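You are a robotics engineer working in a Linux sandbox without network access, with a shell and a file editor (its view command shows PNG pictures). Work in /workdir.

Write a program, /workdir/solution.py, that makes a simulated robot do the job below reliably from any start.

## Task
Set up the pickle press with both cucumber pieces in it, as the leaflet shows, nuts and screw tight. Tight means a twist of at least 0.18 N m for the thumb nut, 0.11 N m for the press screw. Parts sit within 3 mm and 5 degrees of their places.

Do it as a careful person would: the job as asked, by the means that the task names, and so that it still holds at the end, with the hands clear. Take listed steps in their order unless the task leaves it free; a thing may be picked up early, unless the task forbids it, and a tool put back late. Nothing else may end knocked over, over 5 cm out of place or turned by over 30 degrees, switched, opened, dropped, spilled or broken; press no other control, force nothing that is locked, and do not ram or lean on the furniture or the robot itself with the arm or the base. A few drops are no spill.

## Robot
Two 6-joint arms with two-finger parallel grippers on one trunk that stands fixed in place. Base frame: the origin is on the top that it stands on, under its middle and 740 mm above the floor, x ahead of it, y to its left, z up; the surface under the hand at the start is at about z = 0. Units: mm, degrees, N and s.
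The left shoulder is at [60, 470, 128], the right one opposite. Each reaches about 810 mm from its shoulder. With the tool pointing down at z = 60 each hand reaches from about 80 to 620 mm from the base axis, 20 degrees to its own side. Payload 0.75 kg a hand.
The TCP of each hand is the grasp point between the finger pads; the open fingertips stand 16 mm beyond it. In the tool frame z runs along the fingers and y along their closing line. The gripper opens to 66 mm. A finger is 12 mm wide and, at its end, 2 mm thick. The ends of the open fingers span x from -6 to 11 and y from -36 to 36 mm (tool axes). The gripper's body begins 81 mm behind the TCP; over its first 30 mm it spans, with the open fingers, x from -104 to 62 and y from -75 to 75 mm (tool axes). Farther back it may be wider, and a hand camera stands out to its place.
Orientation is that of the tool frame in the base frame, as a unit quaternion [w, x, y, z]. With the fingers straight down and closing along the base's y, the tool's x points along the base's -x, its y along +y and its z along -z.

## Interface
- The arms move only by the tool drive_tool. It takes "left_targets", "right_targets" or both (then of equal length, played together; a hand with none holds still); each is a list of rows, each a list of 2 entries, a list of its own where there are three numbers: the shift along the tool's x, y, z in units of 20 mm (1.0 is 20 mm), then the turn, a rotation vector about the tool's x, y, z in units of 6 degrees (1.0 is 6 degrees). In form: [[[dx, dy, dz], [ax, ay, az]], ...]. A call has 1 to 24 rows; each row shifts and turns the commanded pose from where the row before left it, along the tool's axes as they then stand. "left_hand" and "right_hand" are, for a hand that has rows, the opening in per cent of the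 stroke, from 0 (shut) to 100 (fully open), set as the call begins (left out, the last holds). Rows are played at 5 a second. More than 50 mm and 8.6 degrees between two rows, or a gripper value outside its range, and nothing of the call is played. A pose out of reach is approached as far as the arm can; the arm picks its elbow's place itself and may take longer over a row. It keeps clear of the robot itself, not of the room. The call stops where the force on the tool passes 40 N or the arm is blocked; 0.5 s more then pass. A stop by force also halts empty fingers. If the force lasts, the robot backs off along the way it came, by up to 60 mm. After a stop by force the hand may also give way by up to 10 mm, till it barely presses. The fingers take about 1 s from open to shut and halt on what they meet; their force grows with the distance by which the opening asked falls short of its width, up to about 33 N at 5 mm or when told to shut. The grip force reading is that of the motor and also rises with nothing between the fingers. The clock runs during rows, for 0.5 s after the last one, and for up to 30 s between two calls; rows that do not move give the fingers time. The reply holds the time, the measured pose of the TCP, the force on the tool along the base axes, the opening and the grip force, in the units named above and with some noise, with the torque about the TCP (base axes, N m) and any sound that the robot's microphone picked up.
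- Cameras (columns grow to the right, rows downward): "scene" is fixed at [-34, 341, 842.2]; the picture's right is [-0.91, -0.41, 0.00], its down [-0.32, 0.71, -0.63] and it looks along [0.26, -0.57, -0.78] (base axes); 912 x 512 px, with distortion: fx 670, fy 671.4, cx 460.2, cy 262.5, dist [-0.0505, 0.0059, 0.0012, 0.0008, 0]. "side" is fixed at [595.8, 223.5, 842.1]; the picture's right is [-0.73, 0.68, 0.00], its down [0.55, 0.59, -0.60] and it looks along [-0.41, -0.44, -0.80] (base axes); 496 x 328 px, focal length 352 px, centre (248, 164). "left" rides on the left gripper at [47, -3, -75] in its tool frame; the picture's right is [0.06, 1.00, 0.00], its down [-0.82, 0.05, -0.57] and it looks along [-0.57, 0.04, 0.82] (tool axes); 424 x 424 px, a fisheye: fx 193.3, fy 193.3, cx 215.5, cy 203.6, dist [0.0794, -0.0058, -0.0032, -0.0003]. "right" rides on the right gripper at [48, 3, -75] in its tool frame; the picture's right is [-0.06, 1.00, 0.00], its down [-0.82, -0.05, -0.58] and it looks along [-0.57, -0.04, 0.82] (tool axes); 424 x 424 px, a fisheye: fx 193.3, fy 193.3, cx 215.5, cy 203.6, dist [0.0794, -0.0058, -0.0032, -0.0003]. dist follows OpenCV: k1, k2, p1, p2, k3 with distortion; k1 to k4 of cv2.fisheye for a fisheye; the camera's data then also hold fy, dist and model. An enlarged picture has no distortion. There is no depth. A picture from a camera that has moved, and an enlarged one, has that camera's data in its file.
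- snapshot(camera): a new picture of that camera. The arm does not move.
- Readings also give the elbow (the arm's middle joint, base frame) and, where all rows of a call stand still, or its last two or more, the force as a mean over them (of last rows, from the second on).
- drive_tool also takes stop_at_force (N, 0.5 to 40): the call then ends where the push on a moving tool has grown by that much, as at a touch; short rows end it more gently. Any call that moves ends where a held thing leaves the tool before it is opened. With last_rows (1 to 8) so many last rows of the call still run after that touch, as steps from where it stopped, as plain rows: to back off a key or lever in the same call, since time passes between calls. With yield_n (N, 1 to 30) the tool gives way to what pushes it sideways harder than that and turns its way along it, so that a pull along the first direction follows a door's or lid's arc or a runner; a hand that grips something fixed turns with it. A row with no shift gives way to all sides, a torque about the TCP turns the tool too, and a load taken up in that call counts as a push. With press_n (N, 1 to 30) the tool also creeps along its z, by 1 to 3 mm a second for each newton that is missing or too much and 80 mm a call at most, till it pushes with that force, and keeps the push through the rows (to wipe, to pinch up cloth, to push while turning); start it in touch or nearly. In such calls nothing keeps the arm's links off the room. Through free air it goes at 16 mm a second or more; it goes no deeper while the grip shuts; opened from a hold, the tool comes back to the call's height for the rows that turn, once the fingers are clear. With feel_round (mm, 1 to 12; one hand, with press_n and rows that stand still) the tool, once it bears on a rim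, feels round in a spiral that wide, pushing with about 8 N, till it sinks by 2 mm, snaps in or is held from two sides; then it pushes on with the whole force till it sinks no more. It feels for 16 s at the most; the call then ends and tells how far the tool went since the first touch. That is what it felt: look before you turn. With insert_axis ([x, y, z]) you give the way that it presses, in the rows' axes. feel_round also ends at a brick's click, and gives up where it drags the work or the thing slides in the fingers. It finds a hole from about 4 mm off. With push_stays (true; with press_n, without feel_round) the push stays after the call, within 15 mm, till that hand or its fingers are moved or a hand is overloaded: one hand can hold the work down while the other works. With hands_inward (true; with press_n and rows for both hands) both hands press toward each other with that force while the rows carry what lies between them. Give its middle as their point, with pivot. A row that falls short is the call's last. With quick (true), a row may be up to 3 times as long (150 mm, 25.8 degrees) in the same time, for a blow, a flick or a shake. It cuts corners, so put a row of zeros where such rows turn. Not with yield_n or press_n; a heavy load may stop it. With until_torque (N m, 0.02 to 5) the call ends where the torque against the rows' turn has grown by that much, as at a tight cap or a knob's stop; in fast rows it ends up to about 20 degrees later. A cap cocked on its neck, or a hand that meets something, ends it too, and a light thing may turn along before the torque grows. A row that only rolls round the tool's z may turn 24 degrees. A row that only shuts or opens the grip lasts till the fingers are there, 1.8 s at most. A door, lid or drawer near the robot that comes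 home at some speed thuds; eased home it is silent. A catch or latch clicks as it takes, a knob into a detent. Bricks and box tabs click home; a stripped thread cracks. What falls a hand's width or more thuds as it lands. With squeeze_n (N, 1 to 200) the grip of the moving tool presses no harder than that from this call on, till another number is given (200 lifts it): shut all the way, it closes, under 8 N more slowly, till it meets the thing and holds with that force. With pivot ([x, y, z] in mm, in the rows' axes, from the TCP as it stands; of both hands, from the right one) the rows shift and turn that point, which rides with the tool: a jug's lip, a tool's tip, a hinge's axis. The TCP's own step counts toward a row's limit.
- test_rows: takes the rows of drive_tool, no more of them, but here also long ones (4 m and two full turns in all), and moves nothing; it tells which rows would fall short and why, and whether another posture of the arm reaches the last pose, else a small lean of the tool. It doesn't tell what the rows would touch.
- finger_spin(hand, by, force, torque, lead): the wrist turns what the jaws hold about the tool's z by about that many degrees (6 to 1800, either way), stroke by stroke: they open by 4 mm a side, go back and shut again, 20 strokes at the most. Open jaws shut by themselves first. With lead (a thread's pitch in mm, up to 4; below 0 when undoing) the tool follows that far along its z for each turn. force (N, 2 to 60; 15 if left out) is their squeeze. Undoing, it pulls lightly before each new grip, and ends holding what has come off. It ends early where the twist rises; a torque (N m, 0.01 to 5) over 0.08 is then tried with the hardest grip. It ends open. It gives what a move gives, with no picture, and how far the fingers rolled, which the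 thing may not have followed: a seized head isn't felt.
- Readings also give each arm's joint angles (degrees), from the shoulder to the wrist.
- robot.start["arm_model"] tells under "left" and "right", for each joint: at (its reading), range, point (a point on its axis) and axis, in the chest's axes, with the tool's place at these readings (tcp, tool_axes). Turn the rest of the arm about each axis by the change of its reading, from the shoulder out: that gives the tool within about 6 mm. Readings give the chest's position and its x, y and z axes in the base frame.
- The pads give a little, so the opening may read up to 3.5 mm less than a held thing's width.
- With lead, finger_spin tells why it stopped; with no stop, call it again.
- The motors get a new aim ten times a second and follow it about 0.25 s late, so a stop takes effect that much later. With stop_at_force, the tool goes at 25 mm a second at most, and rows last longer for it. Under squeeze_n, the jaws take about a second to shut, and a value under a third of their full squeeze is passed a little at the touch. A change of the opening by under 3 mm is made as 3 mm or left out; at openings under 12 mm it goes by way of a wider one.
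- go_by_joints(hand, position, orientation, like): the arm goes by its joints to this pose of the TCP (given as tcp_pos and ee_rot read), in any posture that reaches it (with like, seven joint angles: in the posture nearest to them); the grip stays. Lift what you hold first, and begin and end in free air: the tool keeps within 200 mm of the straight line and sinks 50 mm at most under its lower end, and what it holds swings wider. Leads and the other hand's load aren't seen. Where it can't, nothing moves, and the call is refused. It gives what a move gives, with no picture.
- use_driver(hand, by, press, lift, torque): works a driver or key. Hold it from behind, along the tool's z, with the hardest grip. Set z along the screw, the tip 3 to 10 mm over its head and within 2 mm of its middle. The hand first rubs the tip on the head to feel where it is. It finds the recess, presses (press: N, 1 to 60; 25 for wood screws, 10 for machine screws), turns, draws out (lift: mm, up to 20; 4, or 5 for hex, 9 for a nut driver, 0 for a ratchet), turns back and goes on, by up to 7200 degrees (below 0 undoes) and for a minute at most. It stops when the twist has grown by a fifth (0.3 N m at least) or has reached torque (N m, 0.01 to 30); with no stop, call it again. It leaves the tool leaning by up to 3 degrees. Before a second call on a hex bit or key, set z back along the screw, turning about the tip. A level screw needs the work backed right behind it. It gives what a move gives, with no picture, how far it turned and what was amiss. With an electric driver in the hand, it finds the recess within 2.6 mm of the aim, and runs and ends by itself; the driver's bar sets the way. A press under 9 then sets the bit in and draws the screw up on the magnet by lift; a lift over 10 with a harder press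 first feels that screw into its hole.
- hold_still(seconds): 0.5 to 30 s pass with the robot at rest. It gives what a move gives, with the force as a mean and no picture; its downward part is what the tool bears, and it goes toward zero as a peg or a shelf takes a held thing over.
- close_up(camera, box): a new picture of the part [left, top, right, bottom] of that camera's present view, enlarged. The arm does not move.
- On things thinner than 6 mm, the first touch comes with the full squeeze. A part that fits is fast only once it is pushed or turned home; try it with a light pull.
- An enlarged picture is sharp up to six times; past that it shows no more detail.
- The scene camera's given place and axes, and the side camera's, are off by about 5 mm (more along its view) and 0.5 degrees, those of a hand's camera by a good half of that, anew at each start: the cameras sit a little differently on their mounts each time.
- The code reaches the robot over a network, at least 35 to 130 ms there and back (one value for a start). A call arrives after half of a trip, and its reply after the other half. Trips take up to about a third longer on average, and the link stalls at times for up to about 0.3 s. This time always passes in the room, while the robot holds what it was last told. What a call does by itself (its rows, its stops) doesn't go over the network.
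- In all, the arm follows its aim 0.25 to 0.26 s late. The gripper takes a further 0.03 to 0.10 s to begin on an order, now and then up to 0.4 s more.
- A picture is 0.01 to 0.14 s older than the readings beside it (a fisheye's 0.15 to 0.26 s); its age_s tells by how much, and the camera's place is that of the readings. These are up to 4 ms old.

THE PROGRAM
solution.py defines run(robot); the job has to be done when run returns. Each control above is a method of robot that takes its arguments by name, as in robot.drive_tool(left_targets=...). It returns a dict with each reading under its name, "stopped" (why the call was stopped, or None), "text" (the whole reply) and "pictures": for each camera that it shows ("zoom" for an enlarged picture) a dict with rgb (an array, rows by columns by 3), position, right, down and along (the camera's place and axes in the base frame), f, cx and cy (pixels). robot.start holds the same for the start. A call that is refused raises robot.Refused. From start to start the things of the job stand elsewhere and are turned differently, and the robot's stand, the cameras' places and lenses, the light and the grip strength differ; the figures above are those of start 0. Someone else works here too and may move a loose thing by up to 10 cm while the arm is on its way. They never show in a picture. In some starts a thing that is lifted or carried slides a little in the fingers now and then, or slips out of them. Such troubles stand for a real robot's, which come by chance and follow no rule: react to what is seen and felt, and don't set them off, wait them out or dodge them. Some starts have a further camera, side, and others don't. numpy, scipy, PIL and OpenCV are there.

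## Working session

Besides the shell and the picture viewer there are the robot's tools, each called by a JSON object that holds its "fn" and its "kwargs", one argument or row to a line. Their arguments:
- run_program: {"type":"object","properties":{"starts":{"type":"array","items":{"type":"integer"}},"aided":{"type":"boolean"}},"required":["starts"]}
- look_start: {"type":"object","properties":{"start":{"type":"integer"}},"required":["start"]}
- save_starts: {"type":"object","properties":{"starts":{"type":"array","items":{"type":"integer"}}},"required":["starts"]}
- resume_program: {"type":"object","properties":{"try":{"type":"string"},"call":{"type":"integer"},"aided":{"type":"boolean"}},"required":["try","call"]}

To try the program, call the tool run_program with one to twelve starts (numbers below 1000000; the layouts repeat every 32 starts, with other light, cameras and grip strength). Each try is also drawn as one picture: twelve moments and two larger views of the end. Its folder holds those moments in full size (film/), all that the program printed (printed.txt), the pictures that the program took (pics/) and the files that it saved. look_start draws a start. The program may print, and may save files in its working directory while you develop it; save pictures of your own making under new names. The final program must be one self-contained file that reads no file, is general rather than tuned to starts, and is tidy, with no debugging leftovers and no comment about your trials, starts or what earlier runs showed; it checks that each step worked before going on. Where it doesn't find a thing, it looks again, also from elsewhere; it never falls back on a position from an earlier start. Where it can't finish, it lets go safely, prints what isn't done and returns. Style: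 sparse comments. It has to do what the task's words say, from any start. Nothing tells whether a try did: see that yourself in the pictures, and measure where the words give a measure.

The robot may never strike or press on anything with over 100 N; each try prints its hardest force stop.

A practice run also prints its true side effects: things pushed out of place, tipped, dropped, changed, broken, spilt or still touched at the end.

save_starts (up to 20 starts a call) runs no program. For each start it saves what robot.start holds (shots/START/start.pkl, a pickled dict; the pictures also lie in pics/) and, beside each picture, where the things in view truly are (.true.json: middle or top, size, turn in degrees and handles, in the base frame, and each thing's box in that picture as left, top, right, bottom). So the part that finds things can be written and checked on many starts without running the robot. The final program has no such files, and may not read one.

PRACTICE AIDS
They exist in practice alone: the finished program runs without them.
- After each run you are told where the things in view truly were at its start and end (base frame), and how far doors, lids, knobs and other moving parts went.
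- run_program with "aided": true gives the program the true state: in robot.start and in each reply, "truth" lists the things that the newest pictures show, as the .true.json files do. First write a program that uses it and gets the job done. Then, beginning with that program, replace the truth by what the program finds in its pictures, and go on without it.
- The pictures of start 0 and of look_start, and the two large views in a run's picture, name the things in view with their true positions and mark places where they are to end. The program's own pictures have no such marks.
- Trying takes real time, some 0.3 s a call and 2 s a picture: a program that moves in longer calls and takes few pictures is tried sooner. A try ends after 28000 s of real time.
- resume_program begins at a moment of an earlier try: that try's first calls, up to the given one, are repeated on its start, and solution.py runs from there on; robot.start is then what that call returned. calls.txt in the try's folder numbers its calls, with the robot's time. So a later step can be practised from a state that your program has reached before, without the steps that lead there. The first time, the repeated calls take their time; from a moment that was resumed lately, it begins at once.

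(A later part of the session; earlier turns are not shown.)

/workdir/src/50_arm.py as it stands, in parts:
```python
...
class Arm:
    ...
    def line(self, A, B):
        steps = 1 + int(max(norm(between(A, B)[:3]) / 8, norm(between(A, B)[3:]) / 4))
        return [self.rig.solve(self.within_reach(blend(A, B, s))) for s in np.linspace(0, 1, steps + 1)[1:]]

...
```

```bash
cd /workdir && cat src/70_plan.py src/80_handle.py src/90_steps.py
```

```text
# ---------------------------------------------------------------- choosing grips

HOVER = 50.0
LEANS = ((0, 0), (16, 4), (-16, 4), (28, 8), (-28, 8))

# G is the tool's pose in the part's frame; a grip that is not final serves only to move the part elsewhere.
Grip = namedtuple("Grip", "G opening width cost final")
Move = namedtuple("Move", "cost arm grip goal final")


def pinch(x, y, z, yaw, lean):
    """The tool from above with its fingertips at this place, leaning about the closing line."""
    return flat(x, y, z + 0.09 * abs(lean), yaw) @ DOWN @ shift(z=-4) @ turn(y=lean) @ shift(z=-12)


def standing(thing):
    return thing.T[2, 2] > 0.8


def unrolled(thing):
    """The pose of a lying cucumber or screw with its y axis level."""
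    axis = thing.T[:3, 2]
    if thing.kind == "cucumber":
        return flat(*thing.p, heading(axis)) @ turn(y=tilt(thing.T))
    if thing.kind == "screw" and not standing(thing):
        return flat(*thing.p, heading(-axis)) @ turn(y=-tilt(thing.T))
    return thing.T


def grips_of(thing):
    kind, rounds, grips = thing.kind, range(0, 360, 20), []
    if kind == "screw" and standing(thing):
        return [Grip(pinch(0, 0, 2 - KNOB_HALF, yaw, 0), 60, 40, 0, True) for yaw in rounds]
    for lean, cost in LEANS:
        if kind == "dish":
            walls = [(x, s * (DISH_W - DISH_WALL) / 2, 0, abs(x) / 10) for s in (-1, 1) for x in (-20, 0, 20)]
            walls += [(s * (DISH_L - DISH_WALL) / 2, 0, 90, 12) for s in (-1, 1)]
            grips += [Grip(pinch(x, y, DISH_H - 24, yaw + flip, lean), 26, DISH_WALL, cost + more, True)
                      for x, y, yaw, more in walls for flip in (0, 180)]
        elif kind == "cucumber":
            grips += [Grip(turn(y=-90) @ turn(x=roll) @ pinch(x, 0, -7, flip, lean), opening, 30,
                           cost + abs(x) / 6 + abs(roll) / 5 + (48 - opening) / 3, True)
                      for x in (0, -25, 25) for flip in (0, 180) for roll, opening in ((0, 48), (0, 38), (15, 40), (-15, 40))]
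        elif kind == "yoke":
            grips += [Grip(turn(z=flip) @ pinch(x, 0, 3, 0, lean), 52, 34, cost + abs(x - 20) / 8, True)
                      for x in (-45, -20, 0, 20, 45) for flip in (0, 180)]
        elif kind == "screw":
            grips += [Grip(turn(y=90) @ turn(z=yaw) @ DOWN @ turn(y=lean) @ shift(-3, 0, -8), 60, 40,
                           cost if yaw == 0 or lean <= 0 else (28 - lean) / 4, yaw == 180 and lean > 0) for yaw in (0, 180)]
        else:
            grips += [Grip(pinch(0, 0, 12 if kind == "lid" else 3, yaw, lean), 46, 28, cost, kind == "lid" or lean == 0)
                      for yaw in rounds]
    return grips


def awkwardness(arm, T, opening, skip, comfort=12.0):
    """What speaks against a pose of the hand; infinite if it cannot be taken."""
    if not arm.reaches(T) or not arm.reaches(shift(z=6) @ T):
        return np.inf
    q = arm.rig.solve(T)
    balls = arm.balls(q, hand_balls(opening))
    gaps, body = arm.room.gaps(balls, skip), balls[balls[:, 3] > 0]
    tight = min(gaps[:-1].min(), (body[:, 2] - body[:, 3]).min() - 6)
    if tight < 0.5:
        return np.inf
    limits = np.minimum(q - Q_LOW, Q_HIGH - q)
    return (18 * max(0, 1 - tight / comfort) ** 2 + max(0, 15 - gaps[-1]) / 4 + np.maximum(0, 12 - limits).sum() / 3
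            + max(0, 15 - arm.elbow_room(q)) / 4 + abs(q[5]) / 90)


def free_spots(room, thing):
    """Places on the table where the thing has room, the best first."""
    skin, spots = thing.skin(), []
    base = {"cucumber": shift(z=CUCUMBER_R) @ turn(y=90), "screw": shift(z=21) @ turn(y=-90)}.get(thing.kind, pose())
    turned = [turn(z=yaw) @ base for yaw in ((0,) if thing.kind == "nut" else range(0, 360, 30))]
    balls = np.array([np.column_stack([apply(T, skin), np.zeros(len(skin))]) for T in turned])
    for x, y in itertools.product(range(130, 450, 25), range(-400, 260, 25)):
        for T, gap in zip(turned, room.gaps(balls + (x, y, 0, 0), [thing]).min(0)):
            if gap > 9:
                spots.append((max(0, 40 - gap) / 3 + norm(thing.p[:2] - (x, y)) / 150, shift(x, y) @ T))
    return sorted(spots, key=lambda s: s[0])


def plan(arms, room, thing, goals):
    """The next move of a part: straight to one of its goals, or to a spot from where that can be done."""
    thing.T = unrolled(thing)
    skip, comfort = (room.all("cucumber"), 3) if thing.kind == "cucumber" else ([thing], 12)
    starts, ends, moves = [], [], []
    for arm, grip in itertools.product(arms, grips_of(thing)):
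        start = grip.cost + awkwardness(arm, thing.T @ grip.G, grip.opening, [thing])
        costs = [awkwardness(arm, goal @ grip.G, grip.width + 4, skip, comfort) for goal in goals if grip.final] or [np.inf]
        starts.append((start, arm, grip))
        ends.append((min(costs) + grip.cost, arm, grip))
        moves.append(Move(start + min(costs), arm, grip, goals[np.argmin(costs)], True))
    best = min(moves, key=lambda m: m.cost)
    starts, ends = (sorted((o for o in options if o[0] < np.inf), key=lambda o: o[0])[:40] for options in (starts, ends))

    def cheapest(options, spot):
        found = np.inf, None, None
        for cost, arm, grip in options:
            if cost < found[0] and norm(spot[:2, 3] - arm.shoulder[:2]) < 680:
                found = min(found, (cost + awkwardness(arm, spot @ grip.G, grip.opening, [thing]), arm, grip),
                            key=lambda o: o[0])
        return found

    if starts and ends and best.cost > 18 + ends[0][0]:
        tried = 0
        for cost, spot in free_spots(room, thing):
            if tried > 40 or 14 + cost + starts[0][0] + ends[0][0] > best.cost:
                break
            second = cheapest(ends, spot)[0]
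            first, arm, grip = cheapest(starts, spot) if second < np.inf else (np.inf, None, None)
            tried += first < np.inf
            best = min(best, Move(14 + cost + first + second, arm, grip, spot, False), key=lambda m: m.cost)
    if best.cost == np.inf:
        raise Failed(f"no hand can bring the {thing.kind} to its place")
    return best


# ---------------------------------------------------------------- picking and placing

IN_HAND = vec(1.5, 0.8, 1.0, 2.0, 2.0, 2.0)
SLID = vec(6, 1.5, 6, 6, 15, 6)


class Handler(Survey):
    """Takes parts from where they lie to where they belong."""

    def __init__(self, robot):
        super().__init__(robot)
        self.placed = []

    def use(self, arm):
        for other in self.arms:
            if other is not arm:
                self.park(other)

    def refit(self, views, thing, reaches=(8, 4, 2, 1.2), sigma=None):
        """Fits the thing anew near its pose; if its outline is not there, the pose stays as it was."""
        before, usual = thing.T, thing.sigma
        thing.sigma = usual if sigma is None else sigma
        fit(views, [thing], reaches, self.room.parts)
        thing.sigma = usual
        if thing.support < 0.5 or thing.seen < 12:
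            thing.T = before
            return False
        return True

    def spot(self, thing, views, area):
        """Looks for a loose part in these views."""
        others = self.room.without(thing)
        for found in find(thing.kind, views, others, area)[:1]:
            if found.support > 0.5:
                thing.T, thing.sigma = found.T, found.sigma
                return True
        return False

    def search(self, thing, arm):
        """Looks for a part that has gone: near its last place first, then all over the table."""
        for yaw in (0, 70, -70):
            T = arm.vantage(thing.p * (1, 1, 0), 240, yaw)
            if T is not None:
                arm.travel(T, OPEN, still=4)
                if self.spot(thing, [arm.look()], around(thing.p, 200)):
                    return
        for seeker in sorted(self.arms, key=lambda a: a is not arm):
            self.use(seeker)
            if self.spot(thing, [self.lookout(seeker, *place) for place in LOOKOUTS], TABLE):
                return
        raise Failed(f"the {thing.kind} was not found")

    def refresh(self, view, but):
        """Follows the loose things in a view that may have been moved."""
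        for thing in self.room.without(self.room.frame, *self.placed, *but):
            uv = view.project(apply(thing.T, thing.skin()))
            if (view.inside(uv) & (sample(view.mask, uv[:, None])[:, 0] == 0)).mean() > 0.7 and apart(view.T, thing.T) < 260:
                trial = Thing(thing.kind, thing.T, thing.sigma)
                fit([view], [trial], (4, 2), self.room.without(thing))
                if trial.support < 0.35:
                    self.spot(thing, [view], around(thing.p, 140))

    def close_look(self, arm, thing):
        wide = arm.look()
        return [wide, arm.magnify(wide, apply(thing.T, thing.skin()))]

    def pick(self, arm, thing, grip):
        self.use(arm)
        planned = thing.T
        arm.travel(arm.within_reach(thing.T @ grip.G @ shift(z=-HOVER)), OPEN, still=4)
        views = self.close_look(arm, thing)
        if not self.refit(views, thing):
            if not self.spot(thing, views[:1], around(thing.p, 150)):
                self.search(thing, arm)
            raise Retry
        self.refresh(views[0], [thing])
        T = thing.T @ grip.G
        if apart(planned, thing.T) > 6 or awkwardness(arm, T, grip.opening, [thing]) == np.inf:
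            raise Retry
        above = arm.within_reach(T @ shift(z=-min(HOVER, apply(thing.T, thing.skin())[:, 2].max() - T[2, 3] + 22)))
        arm.go(above, opening=grip.opening)
        arm.settle(above, FAIR * (1, 1, 3, 2, 2, 2), 3)
        arm.go(T, pace=15)
        if not arm.aim_known or norm(between(arm.T, T)[:3]) > 7 or not arm.settle(T, FAIR, 3) and arm.T[2, 3] > T[2, 3] + 3:
            arm.go(arm.within_reach(T @ shift(z=-HOVER)), learn=False)
            raise Retry
        arm.fingers(0)
        if not self.holds(arm, grip):
            self.let_go(arm, grip)
            raise Retry
        inside = inv(arm.T) @ thing.T
        inside[1, 3] -= apply(inside, grip.G[:3, 3])[1]
        arm.held, arm.grasp = thing, inv(inside)
        if thing in self.placed:
            self.placed.remove(thing)

    @staticmethod
    def holds(arm, grip):
        return grip.width - 8 < arm.width < grip.width + 5

    def let_go(self, arm, grip, room=12.0):
        """Opens the fingers and draws them off the part."""
        arm.held = None
        arm.fingers(max(grip.width, arm.width) + room)
        arm.go(arm.within_reach(arm.T @ shift(z=-HOVER)), pace=25, learn=False)

    def lose(self, arm, grip):
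        thing = arm.held
        arm.held = None
        arm.fingers(OPEN)
        self.search(thing, arm)
        raise Retry

    def inspect(self, arm, grip):
        """Measures how the part sits in the fingers; returns the wide view."""
        thing = arm.held
        if not self.holds(arm, grip):
            self.lose(arm, grip)
        views, trials = self.close_look(arm, thing), []
        for sigma, reaches in ((IN_HAND, (3, 1.5, 1)), (SLID, (12, 7, 4, 2, 1))):
            trials.append(Thing(thing.kind, thing.T, sigma))
            trials[-1].axes = arm.T[:3, :3]
            fit(views, trials[-1:], reaches)
        seen = trials[trials[1].seen > 1.15 * trials[0].seen]
        if seen.support > 0.4:
            thing.T, arm.grasp = seen.T, inv(seen.T) @ arm.T
        elif grip.width < 8:
            self.lose(arm, grip)
        return views[0]

    def carry(self, arm, grip, goal, height):
        """Takes the held part to this height over a goal and looks at it there."""
        arm.lift(12, pace=15, learn=False, still=1)
        for _ in range(3):
            if not self.holds(arm, grip):
                self.lose(arm, grip)
            if arm.travel(arm.within_reach(shift(z=height) @ goal @ arm.grasp), still=4):
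                break
        return self.inspect(arm, grip)

    def lower(self, arm, goal, above, tolerance, beyond=3.0):
        """Lines the part up just over its goal and lets it down; tells by how much it stays too high."""
        T = goal @ arm.grasp
        arm.go(shift(z=above) @ T, pace=15)
        arm.settle(shift(z=above) @ T, tolerance)
        arm.go(shift(z=-beyond) @ T, pace=6, learn=False)
        return arm.held.p[2] - goal[2, 3]

    def set_aside(self, arm, grip, goal):
        thing = arm.held
        self.refresh(self.carry(arm, grip, goal, 25), [thing])
        self.lower(arm, goal, 8, ROUGH / 2, 2)
        self.let_go(arm, grip)
        thing.T = goal

    def bring(self, thing, goals, put):
        """Moves the thing until put, which sets it down and checks it, is content."""
        for _ in range(10):
            try:
                move = plan(self.arms, self.room, thing, goals())
                self.pick(move.arm, thing, move.grip)
                if not move.final:
                    self.set_aside(move.arm, move.grip, move.goal)
                elif put(move.arm, move.grip, move.goal):
                    self.placed.append(thing)
                    return
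            except Retry:
                continue
        raise Failed(f"the {thing.kind} could not be put in its place")


# ---------------------------------------------------------------- the leaflet's steps

FOLLOW = vec(6, 6, 1.5, 0.3, 0.3, 3)
SEATED = vec(4, 4, 4, 3, 3, 4)


class Job(Handler):
    def one(self, kind):
        return self.room.all(kind)[0]

    def follow_frame(self, views):
        """Refits the frame as this hand sees it from here; what is built on it goes along. Gives the change."""
        frame = self.room.frame
        before = frame.T
        self.refit(views, frame, (6, 3, 1.5, 1), FOLLOW)
        change = frame.T @ inv(before)
        for thing in self.placed:
            thing.T = change @ thing.T
        return change

    def check(self, arm, thing, goal, sigma=SEATED):
        """Looks at a part that has been set down, and tells how far off its goal it lies."""
        arm.go(arm.within_reach(shift(z=20) @ arm.T), opening=OPEN, still=4)
        views = self.close_look(arm, thing)
        goal = self.follow_frame(views[:1]) @ goal
        if not self.refit(views, thing, sigma=sigma):
            self.search(thing, arm)
        return between(goal, thing.T)

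    def seat_dish(self):
        dish = self.one("dish")

        def put(arm, grip, goal):
            goal = self.follow_frame([self.carry(arm, grip, goal, 25)]) @ goal
            self.lower(arm, goal, 10, FAIR * 0.7)
            self.let_go(arm, grip, 18)
            off = self.check(arm, dish, goal)
            return norm(off[:2]) < 2.8 and off[2] < 2.5 and norm(off[3:]) < 3

        self.bring(dish, lambda: halves(self.room.frame.T @ shift(z=BASE_TOP)), put)

    def load_cucumbers(self):
        dish = self.one("dish")
        for cucumber in self.room.all("cucumber"):
            def goals():
                first = [apply(inv(dish.T), t.p)[1] for t in self.placed if t.kind == "cucumber"]
                sides = [-np.copysign(1, first[0])] if first else [-1, 1]
                return [dish.T @ shift(0, 17 * s, DISH_FLOOR + CUCUMBER_R + 4) @ turn(x=s * roll) @ turn(z=flip) @ turn(y=90)
                        for s in sides for roll in (10, 24, 38) for flip in (0, 180)]

            def put(arm, grip, goal):
                goal = self.follow_frame([self.carry(arm, grip, goal, 62)]) @ goal
                self.lower(arm, goal, 50, FAIR * 1.3, 1)
                self.let_go(arm, grip, 5)
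                self.check(arm, cucumber, goal, vec(8, 8, 3, 4, 4, 8))
                x, y, z = apply(inv(dish.T), cucumber.p)
                return abs(x) < 20 and abs(y) < 30 and z < DISH_FLOOR + CUCUMBER_R + 5

            self.bring(cucumber, goals, put)

    def lay_lid(self):
        dish, lid = self.one("dish"), self.one("lid")

        def put(arm, grip, goal):
            goal = self.follow_frame([self.carry(arm, grip, goal, 35)]) @ goal
            self.lower(arm, goal, 22, FAIR * 0.7)
            self.let_go(arm, grip)
            off = self.check(arm, lid, goal)
            return norm(off[:2]) < 3 and off[2] < 4 and norm(off[3:]) < 5

        self.bring(lid, lambda: halves(dish.T @ shift(z=DISH_FLOOR + 2 * CUCUMBER_R)), put)

    def fit_yoke(self):
        yoke = self.one("yoke")

        def put(arm, grip, goal):
            goal = self.follow_frame([self.carry(arm, grip, goal, 55)]) @ goal
            self.lower(arm, goal, STUD_TOP - SHOULDER_Z + 4, FINE * (1, 1, 1, 0.7, 0.7, 0.12))
            self.let_go(arm, grip)
            off = self.check(arm, yoke, goal)
            return norm(off[:2]) < 3 and off[2] < 3 and norm(off[3:]) < 3

        self.bring(yoke, lambda: halves(self.room.frame.T @ shift(z=SHOULDER_Z)), put)
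```

```bash
cd /workdir && cat dev/build.py dev/hooks.py dev/trial.py dev/core.py dev/plantest.py dev/mont.py dev/truth.py; cat /tmp/t2.py; ls runs; ls runs/011_start32; ls start0/pics
```

```text
import glob,sys
s=''.join(open(f).read() for f in sorted(glob.glob('/workdir/src/*.py')))
if len(sys.argv)<2 or sys.argv[1]!='final':
    s+='\n\nDEV = %r\nexec(compile(open("/workdir/dev/hooks.py").read(), "hooks", "exec"))\n'%(sys.argv[1:],)
compile(s,'solution.py','exec'); open('/workdir/solution.py','w').write(s); print(len(s.splitlines()),'lines')
# development only: logging, recording, checkpoints
import pickle, sys, time, traceback, copyreg, types
np.set_printoptions(precision=2,suppress=True,linewidth=200)
_log=open('log.txt','w'); _T=[0.0]
def log(*a): print(f'[{_T[0]:6.1f}]',*a,file=_log,flush=True)
class Tape:
    def __init__(s,robot): s.r=robot; s.start=robot.start; s.Refused=robot.Refused; s.n=0; s.f=open('tape.pkl','wb'); s.put('start',{},robot.start)
    def put(s,name,k,r):
        r=dict(r); r['pictures']={c:dict(p,rgb=cv2.imencode('.png',np.asarray(p['rgb']))[1]) for c,p in (r.get('pictures') or {}).items()}
        pickle.dump((name,k,r),s.f); s.f.flush()
    def __getattr__(s,name):
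        if name.startswith('__'): raise AttributeError(name)
        def call(**k):
            try: r=getattr(s.r,name)(**k)
            except s.Refused as e: log('REFUSED',name,e); s.put(name,k,dict(refused=str(e))); raise
            s.n+=1; _T[0]=r.get('time',_T[0]) or _T[0]; s.put(name,k,r)
            if r.get('stopped'): log('STOPPED',name,r['stopped'])
            odd=[l for l in r['text'].splitlines() if not l.startswith(('left_','right_','chest','time','hardest press','left joints allow','right joints allow'))]
            if odd and name not in('snapshot','close_up'): log('  >',name,s.n,'|',' / '.join(odd))
            return r
        return call
_fr=open('friction.txt','w')
_play=Arm.play
def play(s,legs,*a,**k):
    q0=s.q; r=_play(s,legs,*a,**k)
    print(s.name,int(k.get('learn',True) and r and s.aim_known),int(bool(s.held)),*np.r_[q0,legs[-1][-1],s.aim,s.q,s.way,s.force].round(3),file=_fr,flush=True)
    return r
Arm.play=play
_settle=Arm.settle
def settle(s,T,tol,*a,**k):
    e=between(s.T,T); n=s.robot.n; r=_settle(s,T,tol,*a,**k); log('  settle',s.name,e,'->',between(s.T,T),s.robot.n-n,r); return r
Arm.settle=settle
def wrap(cls,name,say):
    f=getattr(cls,name) if cls else globals()[name]
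    def g(*a,**k):
        try: r=f(*a,**k)
        except Exception as e: log('!!',name,type(e).__name__,e,traceback.extract_tb(e.__traceback__)[-1].lineno); raise
        m=say(r,*a,**k)
        if m is not None: log(m)
        return r
    if cls: setattr(cls,name,staticmethod(g) if isinstance(cls.__dict__.get(name),staticmethod) else g)
    else: globals()[name]=g
def _p(t): return f"{t.kind} {t.p} h{heading(t.T[:3,2 if t.kind in('cucumber','screw') else 0]):.1f} t{tilt(t.T):.1f} s{t.support:.2f}/{t.seen}"
wrap(None,'plan',lambda m,arms,room,t,*a:f'PLAN {t.kind} {t.p} {m.arm.name} final={m.final} cost {m.cost:.1f} lean {180-tilt(t.T@m.grip.G):.0f} G {m.grip.G[:3,3]} goal {m.goal[:3,3]}')
wrap(Handler,'refit',lambda r,s,v,t,*a,**k:f'  refit #{s.robot.n} {r} {_p(t)}')
wrap(Handler,'spot',lambda r,s,t,*a:f'  spot #{s.robot.n} {r} {_p(t)}')
wrap(Handler,'pick',lambda r,s,arm,t,g:f'  picked #{s.robot.n} w {arm.width} off {between(inv(g.G),inv(arm.grasp))}')
wrap(Handler,'inspect',lambda r,s,arm,g:f'  inspect #{s.robot.n} w {arm.width} off {between(inv(g.G),inv(arm.grasp))}')
wrap(Handler,'lower',lambda r,s,arm,goal,*a,**k:f'  lower #{s.robot.n} {between(goal,arm.held.T)} F {arm.force}')
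wrap(Job,'check',lambda r,s,*a,**k:f'  check #{s.robot.n} {r}')
def checkpoint(job,name):
    pickle.dump({a.name:a.rig.x for a in job.arms},open('rigs.pkl','wb'))
    parts=job.room.parts; job.arms[0].drive([STILL])
    st=dict(parts=[dict(vars(t)) for t in parts],placed=[parts.index(t) for t in job.placed],n=job.robot.n,
        arms=[{k:(dict(vars(v)) if k=='rig' else parts.index(v) if k=='held' and v else v) for k,v in vars(a).items() if k not in('robot','room')} for a in job.arms])
    pickle.dump(st,open(f'ck_{name}.pkl','wb')); log('== checkpoint',name,'call',job.robot.n)
def restore(robot,path):
    st=pickle.load(open(path,'rb')); new=lambda c,d:(lambda o:(vars(o).update(d),o)[1])(c.__new__(c))
    job=Job.__new__(Job); job.robot=robot; job.room=room=Room(); job.views=[]; room.parts=[new(Thing,d) for d in st['parts']]; room.frame=room.all('frame')[0]
    job.placed=[room.parts[i] for i in st['placed']]; job.arms=[]; robot.n=st['n']
    for d in st['arms']:
        a=new(Arm,d); a.rig=new(Rig,d['rig']); a.robot=robot; a.room=room; job.arms.append(a)
        if a.held is not None: a.held=room.parts[a.held]
    return job
exec(compile(open('/workdir/dev/trial.py').read(),'trial','exec'))
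STEPS=['survey','seat_dish','load_cucumbers','lay_lid','fit_yoke','tighten_nuts','stand_screw','drive_screw']
def run(robot):
    """DEV = [last step] or [last step, run to resume, checkpoint]"""
    t0=time.time(); robot=Tape(robot); steps=STEPS[:STEPS.index(DEV[0])+1] if DEV else STEPS
    if len(DEV)>1: job=restore(robot,f'/workdir/runs/{DEV[1]}/ck_{DEV[2]}.pkl'); steps=steps[steps.index(DEV[2])+1:]
    else: job=Job(robot)
    try:
        for name in steps:
            getattr(job,name)()
            if name=='survey':
                for a in job.arms: log(a.name,a.rig.x)
                for t in job.room.parts: log(_p(t),round(float(t.score),2))
            checkpoint(job,name)
        for a in job.arms: job.park(a)
    except Exception: log(traceback.format_exc())
    log('wall',round(time.time()-t0))
import glob,pickle,sys,time
sys.path.insert(0,'/workdir/dev')
for _f in sorted(glob.glob('/workdir/src/*.py')): exec(compile(open(_f).read(),_f,'exec'))
from mont import mont
from truth import truth
np.set_printoptions(precision=2,suppress=True,linewidth=170)
SHO={'left':vec(60,470,128),'right':vec(60,-470,128)}
def tp(r,h): q=r[h+'_ee_rot']; return pose(r[h+'_tcp_pos'],Rotation.from_quat([*q[1:],q[0]]).as_matrix())
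def load(run,rigs=None):
    d=pickle.load(open(f'/workdir/runs/{run}/rec.pkl','rb'))
    rigs=rigs or {h:Rig(SHO[h],inv(tp(d['start'],h))@camera_pose(d['start']['pictures'][h])) for h in SHO}
    V=[]
    for r in d['rec']:
        h=r['cam']; v=View(r['pic'],rigs[h],joints(SHO[h],tp(r['read'],h)),r['read'][h+'_gripper_width']) if h in SHO else View(r['pic'])
        v.tag=r['tag']; v.cam=h; v.zoom=r['box'] is not None; V.append(v)
    return rigs,V
NAMES={'enamel dish':'dish','cucumber piece':'cucumber','drop lid':'lid','yoke bar':'yoke','thumb nut':'nut','press screw':'screw','bamboo board':'board','screw stand':'stand','press frame':'frame'}
def true_things(i):
    out=[]
    for t in truth(i):
        k=NAMES.get(t['name']); c=t['centre']
        if k=='cucumber': out.append(Thing(k,flat(*c,t['yaw'])@turn(y=90)))
        elif k=='screw': out.append(Thing(k,flat(*c,t['yaw'])@turn(y=-90)@shift(z=20)))
        elif k: out.append(Thing(k,flat(c[0],c[1],0,t['yaw'])))
    return out
def draw(v,things,up=1.0,mask=False):
    im=cv2.resize(np.clip(v.rgb,0,255).astype(np.uint8)[...,::-1],None,fx=up,fy=up,interpolation=cv2.INTER_CUBIC)
    for t in things:
        for g in t.edges(v.origin):
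            if len(g[0]):
                for u in v.project(apply(t.T,g[0])):
                    if abs(u).max()<3000: cv2.circle(im,(int(((u[0]+.5)*up-.5)*8),int(((u[1]+.5)*up-.5)*8)),7,(255,0,255),-1,cv2.LINE_AA,3)
    if mask:
        m=cv2.resize(v.finger_mask(0),im.shape[1::-1],interpolation=cv2.INTER_NEAREST); cv2.drawContours(im,cv2.findContours(m,cv2.RETR_LIST,cv2.CHAIN_APPROX_NONE)[0],-1,(0,255,255),1)
    return im
def report(matches):
    import collections; D=collections.defaultdict(list)
    for m in matches:
        r=-misses(m)/m['scale']
        for k in set(m['group']): s=(m['group']==k); D[(m['thing'].kind,k)].append((r[s&m['found']],s.sum()))
    for k in sorted(D):
        r=np.concatenate([x[0] for x in D[k]]); n=sum(x[1] for x in D[k])
        if len(r): print(k[0],int(k[1]),f'{len(r)}/{n} out {np.median(r):.2f} mad {np.median(abs(r-np.median(r))):.2f}')
def tape(run):
    out=[]
    with open(f'/workdir/runs/{run}/tape.pkl','rb') as f:
        while True:
            try: out.append(pickle.load(f))
            except EOFError: return out
def views_of(run,X=None):
    """all hand views of a run, rebuilt from its tape"""
    Tp=tape(run); dec=lambda p:dict(p,rgb=cv2.imdecode(p['rgb'],1))
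    class R: start=dict(Tp[0][2],pictures={c:dec(p) for c,p in Tp[0][2]['pictures'].items()})
    arms={h:Arm(R,h,Room()) for h in SHO}; V=[]
    if X is None:
        try: X=pickle.load(open(f'/workdir/runs/{run}/rigs.pkl','rb'))
        except FileNotFoundError: X={}
    for h in X: arms[h].rig.x=np.array(X[h])
    for n,(name,k,r) in enumerate(Tp[1:],1):
        if 'right_tcp_pos' in r:
            for h in arms:
                if h+'_targets' in k or k.get('hand')==h: arms[h].read(r)
        if name in('snapshot','close_up') and 'pictures' in r:
            h=k['camera']; p=dec(list(r['pictures'].values())[0]); a=arms.get(h)
            v=View(p,a.rig,a.q,a.width,a.gain if name=='close_up' else None) if a else View(p)
            if a: a.gain=v.gain
            v.n,v.cam,v.zoom=n,h,name=='close_up'; V.append(v)
    return arms,V
import sys; sys.path.insert(0,'/workdir/dev')
from core import *
for i in map(int,sys.argv[1:]):
    class R: start=pickle.load(open(f'/workdir/shots/{i}/start.pkl','rb'))
    job=Job(R); room=job.room; room.parts=true_things(i); room.frame=room.all('frame')[0]
    out=[]
    def bring(thing,goals,put):
        for k in range(3):
            t0=time.time()
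            try: m=plan(job.arms,room,thing,goals())
            except Failed as e: out.append(f'{thing.kind} FAIL'); thing.T=goals()[0]; break
            out.append(f'{thing.kind[:2]}:{m.arm.name[0]}{"" if m.final else "*"}{m.cost:.0f}/{180-tilt(thing.T@m.grip.G):.0f}'+(f' ({time.time()-t0:.0f}s)' if time.time()-t0>6 else '')); thing.T=m.goal
            if m.final: break
        job.placed.append(thing)
    job.bring=bring
    for s in ('seat_dish','load_cucumbers','lay_lid','fit_yoke','tighten_nuts','stand_screw','drive_screw'):
        if hasattr(job,s): getattr(job,s)()
    print(i,room.frame.p[:2].astype(int),' '.join(out),flush=True)
import sys,cv2,numpy as np
def mont(ims,out,cols=4,w=None):
    ims=[cv2.imread(i) if isinstance(i,str) else i for i in ims]
    if w: ims=[cv2.resize(i,(w,int(i.shape[0]*w/i.shape[1])),interpolation=cv2.INTER_AREA if w<i.shape[1] else cv2.INTER_CUBIC) for i in ims]
    H=max(i.shape[0] for i in ims);W=max(i.shape[1] for i in ims)
    rows=-(-len(ims)//cols); M=np.zeros((rows*H,cols*W,3),np.uint8)
    for k,i in enumerate(ims): M[k//cols*H:k//cols*H+i.shape[0],k%cols*W:k%cols*W+i.shape[1]]=i
    cv2.imwrite(out,M)
if __name__=='__main__': mont(sys.argv[3:],'/tmp/a.png',int(sys.argv[1]),int(sys.argv[2]) or None)
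import json,glob,numpy as np
def truth(i):
    th={}
    for f in glob.glob(f'/workdir/shots/{i%32}/pics/*.true.json'):
        for t in json.load(open(f))['things']: th[(t['name'],tuple(t['centre']))]=t
    return list(th.values())
if __name__=='__main__':
    for i in range(32):
        T=truth(i); g=lambda n:[t for t in T if t['name']==n]
        f=np.array(g('press frame')[0]['centre'][:2])
        print(i,f,[((np.array(t['centre'][:2])-f).tolist(),t['yaw']) for t in g('leaflet') if t['centre'][1]<300],[t['centre'][:2] for t in g('new cartridge')],[(t['centre'][:2],t['yaw']) for t in g('bamboo board')])
import numpy as np,sys
np.set_printoptions(precision=2,suppress=True,linewidth=200)
L=open(sys.argv[1]+'/friction.txt').readlines()
for l in L[int(sys.argv[2]):int(sys.argv[3])]:
    w=l.split(); v=np.array(w[3:],float); q0,des,aim,q,way=v[:30].reshape(5,6)
    print(w[0][0],w[1],' '.join(f'{d:6.2f}>{m:6.2f}({g:5.2f})|' for d,m,g in zip(des-q0,q-q0,aim-q)))
004_start0
005_start0
006_start0
007_start0
008_start33
008_start35
008_start41
008_start43
008_start46
008_start51
009_start0
010_start35
010_start43
011_start32
011_start35
calls.txt
ck_survey.pkl
film
film.png
friction.txt
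log.txt
pics
printed.txt
rigs.pkl
solution.py
tape.pkl
000_left.json
000_left.png
000_right.json
000_right.png
000_scene.json
000_scene.png
000_side.json
000_side.png
```

View /workdir/start0/pics/000_scene.png

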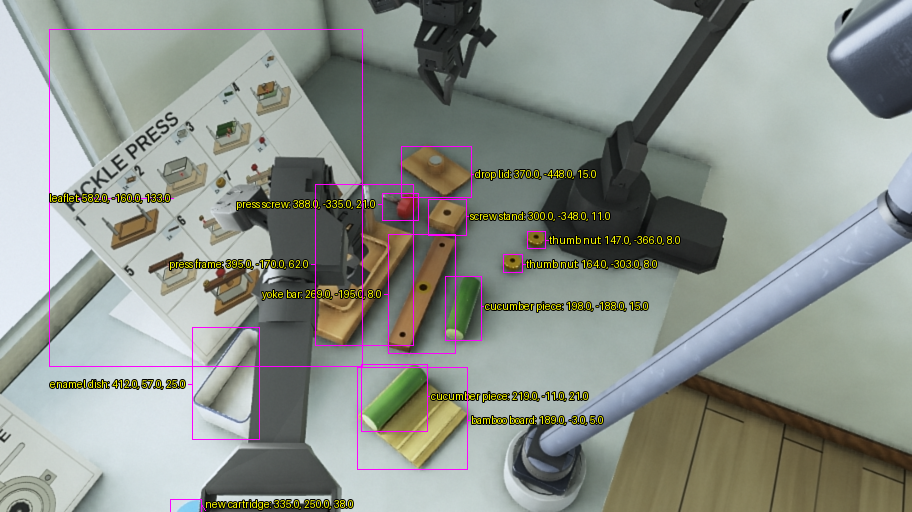

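```bash
cd /workdir && head -60 runs/011_start32/log.txt; wc -l runs/011_start*/friction.txt; python3 /tmp/t2.py runs/011_start32 20 75
```

```text
[  84.4] right [-0.31  0.12  0.24  0.12  0.31 -3.7   0.05  0.59  1.24  1.25 -4.62  0.46 -0.06 -0.1 ]
[  84.4] left [-1.18  0.33 -0.02  2.35 -1.09  1.98 -0.1  -0.15  0.96 -0.17 -2.95 -0.14  0.2   0.05]
[  84.4] frame [ 393.61 -171.29    1.05] h89.7 t0.3 s0.91/3417 0.0
[  84.4] cucumber [ 196.09 -187.56   14.24] h98.8 t89.3 s0.84/840 0.85
[  84.4] cucumber [218.58 -10.6   19.85] h74.2 t90.0 s0.90/751 0.73
[  84.4] board [188.43  -2.05  -0.42] h74.4 t0.0 s0.92/306 0.85
[  84.4] screw [ 365.56 -334.86   21.05] h173.1 t90.3 s0.73/170 0.85
[  84.4] yoke [ 266.54 -196.24   -1.  ] h96.6 t0.1 s0.92/2599 0.9
[  84.4] lid [ 367.25 -449.57   -1.04] h160.9 t0.2 s0.77/767 0.92
[  84.4] stand [ 297.42 -349.07   -0.38] h-0.2 t0.0 s0.94/600 0.84
[  84.4] nut [ 161.22 -303.46   -0.08] h-20.5 t0.0 s0.82/158 0.86
[  84.4] nut [ 144.26 -366.38   -0.  ] h15.6 t0.0 s0.75/136 0.91
[  84.4] dish [410.93  55.8   -0.32] h92.0 t0.2 s0.86/1092 0.62
[  84.4] cartridge [335.74 250.09  -0.11] h-13.6 t0.0 s0.80/75 0.68
[ 102.4] == checkpoint survey call 49
[ 102.4] PLAN dish [410.93  55.8   -0.32] right final=True cost 5.0 lean 16 G [-3.31 41.   42.98] goal [ 393.7  -171.27   19.05]
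[ 108.7]   refit #52 True dish [411.31  55.28   0.29] h92.1 t0.4 s0.98/165
[ 110.3]   settle right [-0.9  -0.06 -0.96 -0.21 -0.43  0.26] -> [-0.9  -0.06 -0.96 -0.21 -0.43  0.26] 0 True
[ 115.5]   settle right [-1.07 -0.83 -1.97 -0.1   0.84 -0.58] -> [-0.04  1.19  2.59  0.81  0.18  0.05] 3 False
[ 117.0]   picked #58 w 2.5 off [-1.43 -0.03  0.34  0.1  -0.97  0.32]
[ 124.0]   inspect #62 w 2.5 off [-2.22  0.68 -0.05  0.08 -0.74 -0.59]
[ 124.0]   refit #62 True frame [ 393.75 -171.27    1.73] h89.6 t0.3 s0.86/37
[ 133.7]   settle right [ 1.16 -1.34 -0.82  0.14 -0.15 -0.09] -> [-0.32 -0.94 -1.02 -0.39  0.51  0.26] 6 False
[ 135.7]   lower #70 [ 1.41  1.41  7.56  0.85 -0.65 -0.11] F [-5.2 -7.5 14.3]
[ 140.2]   refit #75 True frame [ 393.78 -171.1     1.36] h89.5 t0.2 s0.70/115
[ 140.2]   refit #75 True dish [ 393.43 -173.59   25.21] h88.9 t1.4 s0.93/163
[ 140.2]   check #75 [-0.36 -2.42  5.85 -1.05 -1.14 -0.6 ]
[ 140.2] PLAN dish [ 393.43 -173.59   25.21] right final=True cost 0.9 lean 1 G [-0. 41. 42.] goal [ 393.79 -171.16   19.36]
[ 143.5]   refit #78 True dish [ 393.98 -171.83   24.74] h89.7 t1.4 s0.79/133
[ 145.2]   settle right [-0.85 -0.11 -0.99  0.15  0.15  0.26] -> [-0.85 -0.11 -0.99  0.15  0.15  0.26] 0 True
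[ 149.3]   settle right [ 1.   -0.81  1.39 -0.27 -0.4  -0.21] -> [-0.29  0.39 -0.4  -0.26 -0.06  0.28] 2 True
[ 150.7]   picked #83 w 2.5 off [ 0.24  0.04  1.31 -0.05  0.38 -0.04]
[ 154.0]   inspect #87 w 2.5 off [-1.22  0.19  1.64  0.8  -1.13 -0.56]
[ 154.0]   refit #87 True frame [ 393.75 -170.84    1.85] h89.6 t0.1 s0.93/40
[ 159.6]   settle right [-0.77  0.45 -1.09 -0.21  0.16  0.66] -> [ 0.34  0.45  0.06  0.35 -0.48  0.32] 3 True
[ 161.2]   lower #92 [ 0.76 -0.16  5.11  0.11 -0.26  0.31] F [-5.3 -5.9 19.6]
[ 165.8]   refit #97 True frame [ 393.58 -170.6     1.51] h89.7 t0.1 s0.95/157
[ 165.8]   refit #97 True dish [ 393.87 -170.11   23.21] h90.1 t0.5 s0.80/141
[ 165.8]   check #97 [0.34 0.5  3.7  0.2  0.58 0.4 ]
[ 165.8] PLAN dish [ 393.87 -170.11   23.21] right final=True cost 0.9 lean 0 G [-0. 41. 42.] goal [ 393.54 -170.61   19.51]
[ 168.7]   refit #100 True dish [ 393.85 -170.31   23.11] h90.2 t0.5 s0.85/145
[ 170.3]   settle right [ 0.26  0.61 -0.01 -0.07 -0.31  0.33] -> [ 0.26  0.61 -0.01 -0.07 -0.31  0.33] 0 True
[ 171.9]   settle right [-0.35 -0.04 -0.29 -0.01  0.32 -0.22] -> [-0.35 -0.04 -0.29 -0.01  0.32 -0.22] 0 True
[ 173.4]   picked #103 w 2.5 off [-0.69  0.08 -1.81 -0.11 -0.27  0.22]
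[ 176.8]   inspect #107 w 2.5 off [-1.83  0.15 -1.84  0.79 -0.8  -0.56]
[ 176.8]   refit #107 True frame [ 393.5  -170.59    1.71] h89.8 t0.1 s0.93/39
[ 186.1]   settle right [-0.47  0.13 -2.04 -0.34  0.2   0.29] -> [-0.36  0.12  0.53 -0.33 -0.32 -0.14] 6 True
[ 188.2]   lower #115 [ 0.98  0.5   2.92  0.57 -0.03  0.15] F [-2.4 -1.1 18. ]
[ 192.7]   refit #120 True frame [ 393.39 -170.89    1.64] h89.7 t0.2 s0.94/148
[ 192.7]   refit #120 True dish [ 393.14 -171.39   24.07] h89.6 t0.9 s0.90/157
[ 192.7]   check #120 [-0.2  -0.51  4.42 -0.77 -0.19 -0.04]
[ 192.7] PLAN dish [ 393.14 -171.39   24.07] right final=True cost 0.9 lean 1 G [-0. 41. 42.] goal [ 393.34 -170.88   19.64]
[ 195.7]   refit #123 True dish [ 394.18 -171.3    23.9 ] h89.7 t0.9 s0.94/158
[ 197.3]   settle right [ 0.18 -0.83 -0.66 -0.19  0.07 -0.07] -> [ 0.18 -0.83 -0.66 -0.19  0.07 -0.07] 0 True
[ 198.9]   settle right [-0.02  0.17  0.03  0.03 -0.21  0.13] -> [-0.02  0.17  0.03  0.03 -0.21  0.13] 0 True
[ 200.4]   picked #126 w 2.5 off [-1.45  0.1  -0.08 -0.13 -0.34 -0.07]
[ 203.8]   inspect #130 w 2.5 off [-2.99  0.35 -0.01  0.66 -1.47 -0.58]
[ 203.8]   refit #130 True frame [ 393.54 -170.5     1.76] h89.7 t0.2 s0.92/44
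[ 210.5]   settle right [ 0.45  0.97  1.53  0.5  -0.18  0.25] -> [-0.14 -0.12 -0.26  0.49 -0.41  0.03] 4 True
[ 212.2]   lower #136 [ 1.41  0.71  3.23  0.08 -0.24  0.21] F [-4.3 -3.9 18.1]
  156 runs/011_start32/friction.txt
  160 runs/011_start35/friction.txt
  316 total
l 1 -18.84>-18.91(-0.11)| -22.14>-22.81(-2.15)|  32.73> 33.13( 0.21)|  -0.14> -0.41(-0.12)| -10.55>-11.09(-0.41)| -45.74>-46.13( 0.12)|
l 1  15.81> 15.86( 0.25)| -22.42>-23.21(-1.37)|  23.88> 23.94( 0.14)|   0.27>  0.47( 0.18)|  -0.65> -0.63(-0.43)|  27.70> 28.37( 0.15)|
l 1  44.34> 44.57( 0.02)|  16.70> 17.09( 0.04)| -15.77>-15.69(-0.85)|  -0.20> -0.38(-0.12)|  -0.22> -0.26(-0.37)|  44.76> 44.80( 0.11)|
l 1  -6.74> -6.84(-0.29)| -15.38>-15.58(-1.56)|  10.97> 10.60( 0.42)|   0.18>  0.41( 0.14)|   3.98>  4.64(-0.22)| -63.91>-64.19(-0.31)|
r 1  36.80> 36.71(-0.07)|  63.45> 64.14(-0.46)| -47.16>-47.18( 0.20)|  10.29> 10.31( 0.60)| -29.21>-29.68(-0.24)| -57.80>-58.22(-0.50)|
r 1   0.31>  0.10( 0.14)|   0.93>  1.09(-0.62)|   0.69>  0.25( 0.65)|   0.20>  0.65( 0.15)|  -1.94> -1.59(-0.59)|   0.11>  0.16( 0.15)|
r 1   0.72>  0.85( 0.02)|   2.93>  2.77(-0.46)|   0.14>  0.07(-0.19)|  -0.38> -0.93( 0.20)|  -3.18> -3.45(-0.32)|  -0.06> -0.48(-0.07)|
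r 1   0.00> -0.02( 0.03)|   0.17>  0.46(-0.76)|   0.00> -0.07(-0.12)|   0.14>  0.41( 0.13)|   0.31>  1.17(-0.38)|   0.74>  0.87( 0.08)|
r 1   0.00>  0.02( 0.02)|   0.00>  0.02(-0.78)|  -0.52> -0.12(-0.59)|  -0.26> -0.30(-0.03)|  -0.28> -0.98( 0.00)|  -0.13>  0.02(-0.35)|
r 1   0.00>  0.01( 0.01)|   0.00>  0.03(-0.80)|  -0.45> -0.06(-0.98)|   0.00> -0.28( 0.25)|   0.74>  0.56( 0.50)|  -0.10> -0.07(-0.39)|
r 0   0.00> -0.03( 0.02)|  -0.50> -0.01(-3.04)|  -1.38> -1.69(-0.66)|  -0.11> -0.21( 0.07)|   1.85>  2.41(-0.06)|   0.33>  0.41(-0.04)|
r 1 -16.61>-16.90(-0.10)| -38.25>-38.82(-0.19)|  57.39> 57.53(-0.29)|   4.92>  5.01( 0.09)| -16.06>-15.82(-0.23)| -19.38>-19.76(-0.01)|
r 1   0.12>  0.39( 0.04)|   1.88>  1.91(-0.22)|   1.22>  0.96(-0.03)|   0.61>  0.49( 0.21)|  -2.92> -2.55(-0.61)|   0.23>  0.55( 0.09)|
r 1   0.00>  0.07(-0.03)|   0.00>  0.13(-0.35)|   0.12>  0.29(-0.19)|  -0.55> -0.57( 0.03)|  -0.29> -0.77(-0.12)|   0.38>  0.69(-0.21)|
r 1   0.00>  0.01(-0.04)|  -0.24> -0.10(-2.16)|   0.00>  0.16(-0.35)|  -0.10> -0.06(-0.01)|   0.23>  0.21( 0.40)|  -0.14>  0.03(-0.65)|
r 1   0.00>  0.03(-0.06)|  -0.23> -0.02(-2.36)|   0.00> -0.05(-0.30)|   0.00> -0.08( 0.07)|  -0.21>  0.08(-0.41)|  -0.19> -0.17(-0.67)|
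r 1   0.00>  0.00(-0.06)|  -0.18> -0.09(-2.46)|   0.00>  0.01(-0.31)|   0.00>  0.02( 0.05)|  -0.23> -0.17(-0.46)|   0.00> -0.42(-0.24)|
r 1  -0.37> -0.26(-0.23)|   0.00> -0.24(-2.22)|   0.00>  0.03(-0.33)|   0.90>  0.67( 0.42)|   0.00> -0.40(-0.06)|  -0.50> -0.90(-0.27)|
r 1   0.00>  0.01(-0.24)|   0.00> -0.02(-2.20)|   0.27>  0.12(-0.05)|   0.00>  0.17( 0.25)|   0.00> -0.01(-0.05)|   0.68>  0.68( 0.19)|
r 0  -0.12> -0.22(-0.13)|   1.53>  0.27( 0.73)|   0.78>  0.58( 0.15)|   0.45>  0.68( 0.20)|  -1.51> -1.08(-0.90)|  -0.98> -0.99(-0.26)|
r 0  -1.60> -1.60(-0.22)|  -5.52> -5.81(-2.17)|  -2.55> -2.50(-0.94)|  -1.24> -1.34( 0.09)|   8.14>  8.18( 0.30)|   0.88>  1.20(-0.13)|
r 1   0.00> -0.10(-0.12)|  -1.32> -1.84(-1.94)|  -2.34> -2.19(-1.04)|  -0.52> -0.56( 0.03)|   3.55>  3.45( 0.44)|   1.03>  0.95( 0.27)|
r 1   8.77>  8.72( 0.09)|   9.04>  9.07(-0.03)| -10.23>-10.14(-0.29)| -15.29>-15.19(-0.07)|  10.98> 10.59( 0.02)|  14.57> 14.60( 0.24)|
r 1   0.08>  0.11( 0.06)|   1.31>  1.37(-0.09)|   1.57>  1.28(-0.00)|  -0.18> -0.40( 0.16)|  -2.56> -2.32(-0.22)|  -0.73> -0.36(-0.57)|
r 1  -0.14> -0.20(-0.16)|   2.34>  2.48(-0.23)|   3.43>  3.51(-0.08)|   0.16>  0.70( 0.06)|  -5.76> -5.91(-0.07)|  -0.31> -0.80(-0.08)|
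r 1   0.00> -0.10(-0.05)|  -0.18>  0.00(-2.35)|   0.00> -0.01(-0.07)|  -0.42> -0.92( 0.12)|   0.00>  0.03(-0.10)|   0.39>  1.07( 0.06)|
r 1   0.00> -0.02(-0.04)|  -0.19> -0.27(-2.27)|   0.00>  0.04(-0.11)|   0.72>  0.62( 0.41)|   0.00> -0.01(-0.09)|  -0.88> -0.57(-0.53)|
r 0   0.00> -0.03(-0.07)|  -0.94> -0.67(-2.54)|  -1.09> -1.02(-0.99)|   0.02>  0.07( 0.37)|   2.02>  2.48( 0.27)|  -0.05> -0.14(-0.44)|
r 1  -0.80> -0.61(-0.34)|  -0.82> -0.55(-2.54)|  -1.01> -0.87(-0.22)|   1.71>  1.62( 0.50)|   1.01>  1.26(-0.32)|  -1.20> -1.37(-0.36)|
r 1  -0.01> -0.14(-0.20)|   1.87>  1.67(-0.22)|  -0.58> -0.50(-1.00)|  -0.43> -0.39( 0.16)|  -0.25> -0.40(-0.17)|   0.98>  1.48(-0.28)|
r 1   0.00> -0.21( 0.01)|   0.15>  0.34(-0.41)|   0.00> -0.26(-0.74)|   0.25>  0.78(-0.04)|   0.00> -0.05(-0.13)|  -0.75> -1.18(-0.13)|
r 1   0.34>  0.28(-0.01)|   0.00>  0.04(-0.45)|   0.00> -0.11(-0.63)|  -0.82> -0.94(-0.12)|   0.41>  1.11( 0.18)|   0.67>  0.36( 0.46)|
r 1   0.00>  0.00(-0.01)|   0.00>  0.09(-0.54)|   0.00> -0.10(-0.53)|   0.24>  0.23( 0.08)|  -0.53> -0.21(-0.50)|   0.21>  0.53( 0.14)|
r 0   0.06>  0.02( 0.03)|   0.77> -0.02( 0.37)|   1.53>  1.06( 0.25)|  -0.12> -0.25( 0.00)|  -2.87> -1.88(-1.48)|  -0.21> -0.51(-0.14)|
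r 0   0.02> -0.02(-0.03)|  -3.31> -4.07(-1.98)|  -5.26> -5.14(-1.12)|   0.01> -0.10( 0.05)|   8.53>  8.49( 0.23)|  -0.01> -0.01(-0.16)|
r 1   0.00> -0.02(-0.01)|  -0.97> -1.83(-1.87)|  -2.55> -2.27(-1.28)|   0.00>  0.05( 0.00)|   3.51>  3.21( 0.48)|  -0.02>  0.05(-0.21)|
r 1  -0.25> -0.40(-0.19)|   1.63>  2.05( 0.04)|   3.14>  2.81(-0.17)|   0.71>  0.56( 0.22)|  -3.84> -3.97(-0.07)|  -1.22> -1.42(-0.25)|
r 1   0.17>  0.01( 0.15)|   0.76>  0.76( 0.04)|   2.62>  2.63(-0.18)|   0.11>  0.40(-0.06)|  -3.30> -3.13(-0.23)|   0.03>  0.10( 0.27)|
r 1   0.19>  0.27( 0.07)|   2.22>  2.10( 0.16)|   2.91>  3.03(-0.29)|  -0.27> -0.51(-0.16)|  -5.28> -5.51( 0.00)|  -0.08> -0.12(-0.21)|
r 0   0.00>  0.08( 0.01)|  -0.95> -0.24(-2.46)|  -1.07> -1.35(-1.12)|  -0.00> -0.12( 0.02)|   2.01>  2.32( 0.24)|   0.01> -0.14(-0.07)|
r 1   0.27>  0.45(-0.12)|  -1.63> -0.82(-2.56)|  -0.19> -0.55( 0.07)|  -0.44> -0.63( 0.04)|   0.79>  1.26(-0.47)|   1.29>  1.54( 0.05)|
r 1  -0.40> -0.51(-0.35)|   0.91>  0.56(-0.30)|   0.71>  0.81(-0.03)|   0.50>  0.61( 0.27)|  -1.52> -1.65(-0.33)|   0.08>  0.22(-0.09)|
r 1   0.00> -0.12(-0.23)|   0.28>  0.25(-0.27)|   0.00>  0.35(-0.39)|   0.12>  0.39(-0.00)|   0.00> -0.54( 0.21)|  -0.34> -0.29(-0.42)|
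r 1   0.00> -0.00(-0.22)|   0.00>  0.18(-0.45)|  -0.30> -0.93(-0.88)|   0.00> -0.06( 0.06)|   0.48>  0.98( 0.18)|  -0.28> -0.38(-0.31)|
r 1   0.00> -0.01(-0.21)|   0.22>  0.17(-0.22)|   0.00> -0.15(-0.73)|   0.05>  0.00( 0.05)|   0.34>  0.30( 0.22)|   0.10> -0.01( 0.12)|
r 1   0.00> -0.03(-0.18)|   0.15>  0.26(-0.33)|   0.00> -0.06(-0.67)|   0.07>  0.00( 0.11)|   0.24>  0.17( 0.29)|   0.09>  0.30(-0.08)|
r 1   0.00>  0.04(-0.22)|   0.00>  0.14(-0.47)|   0.00> -0.05(-0.62)|   0.13> -0.00( 0.24)|   0.13>  0.28( 0.14)|  -0.25> -0.21(-0.56)|
r 1   0.00> -0.03(-0.19)|  -0.64> -0.58(-2.65)|   0.73>  0.74(-0.04)|   0.00>  0.05( 0.19)|  -1.05> -1.13(-0.29)|   0.00> -0.16(-0.40)|
r 0   0.26> -0.01( 0.16)|   0.99>  0.36( 0.30)|   1.10>  0.83( 0.24)|  -0.49> -0.08(-0.40)|  -2.08> -1.60(-0.77)|   0.62>  0.01( 0.53)|
r 0   0.02> -0.02( 0.04)|  -3.44> -3.84(-2.25)|  -5.12> -5.41(-0.59)|   0.01>  0.03( 0.04)|   8.52>  8.70(-0.03)|  -0.01>  0.05( 0.15)|
r 1   0.00> -0.02( 0.05)|  -1.03> -1.38(-2.29)|  -2.47> -2.91(-0.44)|   0.00> -0.02( 0.06)|   3.49>  3.90(-0.27)|  -0.01> -0.01( 0.17)|
r 1   0.81>  0.59( 0.11)|   0.70>  0.75(-0.03)|   3.22>  3.93(-0.31)|  -0.71> -0.62(-0.07)|  -3.67> -4.41( 0.04)|   0.67>  0.35( 0.22)|
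r 1   0.08>  0.13( 0.05)|   1.21>  1.14( 0.04)|   1.22>  1.18(-0.28)|  -0.09> -0.01(-0.16)|  -2.42> -2.50( 0.12)|   0.13>  0.09( 0.26)|
r 1  -0.12> -0.20(-0.10)|   2.33>  2.42(-0.04)|   3.11>  2.99(-0.16)|  -0.12>  0.02(-0.30)|  -5.24> -5.04(-0.08)|   0.07>  0.06( 0.26)|
r 0   0.00> -0.12(-0.02)|  -0.94> -0.57(-2.67)|  -1.08> -0.82(-0.78)|   0.02>  0.27(-0.07)|   2.01>  2.23( 0.02)|  -0.05> -0.15(-0.11)|
```

```bash
cd /workdir && cat > /tmp/t3.py <<'E'
import numpy as np,glob
np.set_printoptions(precision=2,suppress=True,linewidth=200)
import matplotlib
E
python3 /tmp/t3.py; cat > /tmp/t3.py <<'E'
import numpy as np,glob,cv2,sys
np.set_printoptions(precision=2,suppress=True,linewidth=200)
R=[]
for f in sys.argv[1:]:
    for l in open(f+'/friction.txt'):
        w=l.split(); v=np.array(w[3:],float); q0,des,aim,q,way=v[:30].reshape(5,6)
        if w[1]=='1': R.append((q0,des,aim,q))
R=np.array(R); q0,des,aim,q=R.transpose(1,0,2)
small=np.abs(des-q0).max(1)<6
ims=[]
for j in range(6):
    im=np.full((400,400,3),255,np.uint8); S=50 if j==1 else 100
    cv2.line(im,(0,200),(400,200),(200,200,200));cv2.line(im,(200,0),(200,400),(200,200,200))
    for k in range(-4,5):
        cv2.line(im,(195,200+k*S),(205,200+k*S),(0,0,0));cv2.line(im,(200+k*100,195),(200+k*100,205),(0,0,0))
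    for a,b,s in zip(np.clip(q[:,j]-q0[:,j],-1.9,1.9),aim[:,j]-q[:,j],small):
        cv2.circle(im,(int(200+a*100),int(200-b*S)),2,(0,0,255) if s else (255,0,0),-1)
    cv2.putText(im,str(j),(5,20),0,0.7,(0,0,0))
    ims.append(im)
cv2.imwrite('/tmp/a.png',np.vstack([np.hstack(ims[:3]),np.hstack(ims[3:])]))
E
python3 /tmp/t3.py runs/011_start32 runs/011_start35
```

```text
Traceback (most recent call last):
  File "/tmp/t3.py", line 3, in <module>
    import matplotlib
ModuleNotFoundError: No module named 'matplotlib'
```

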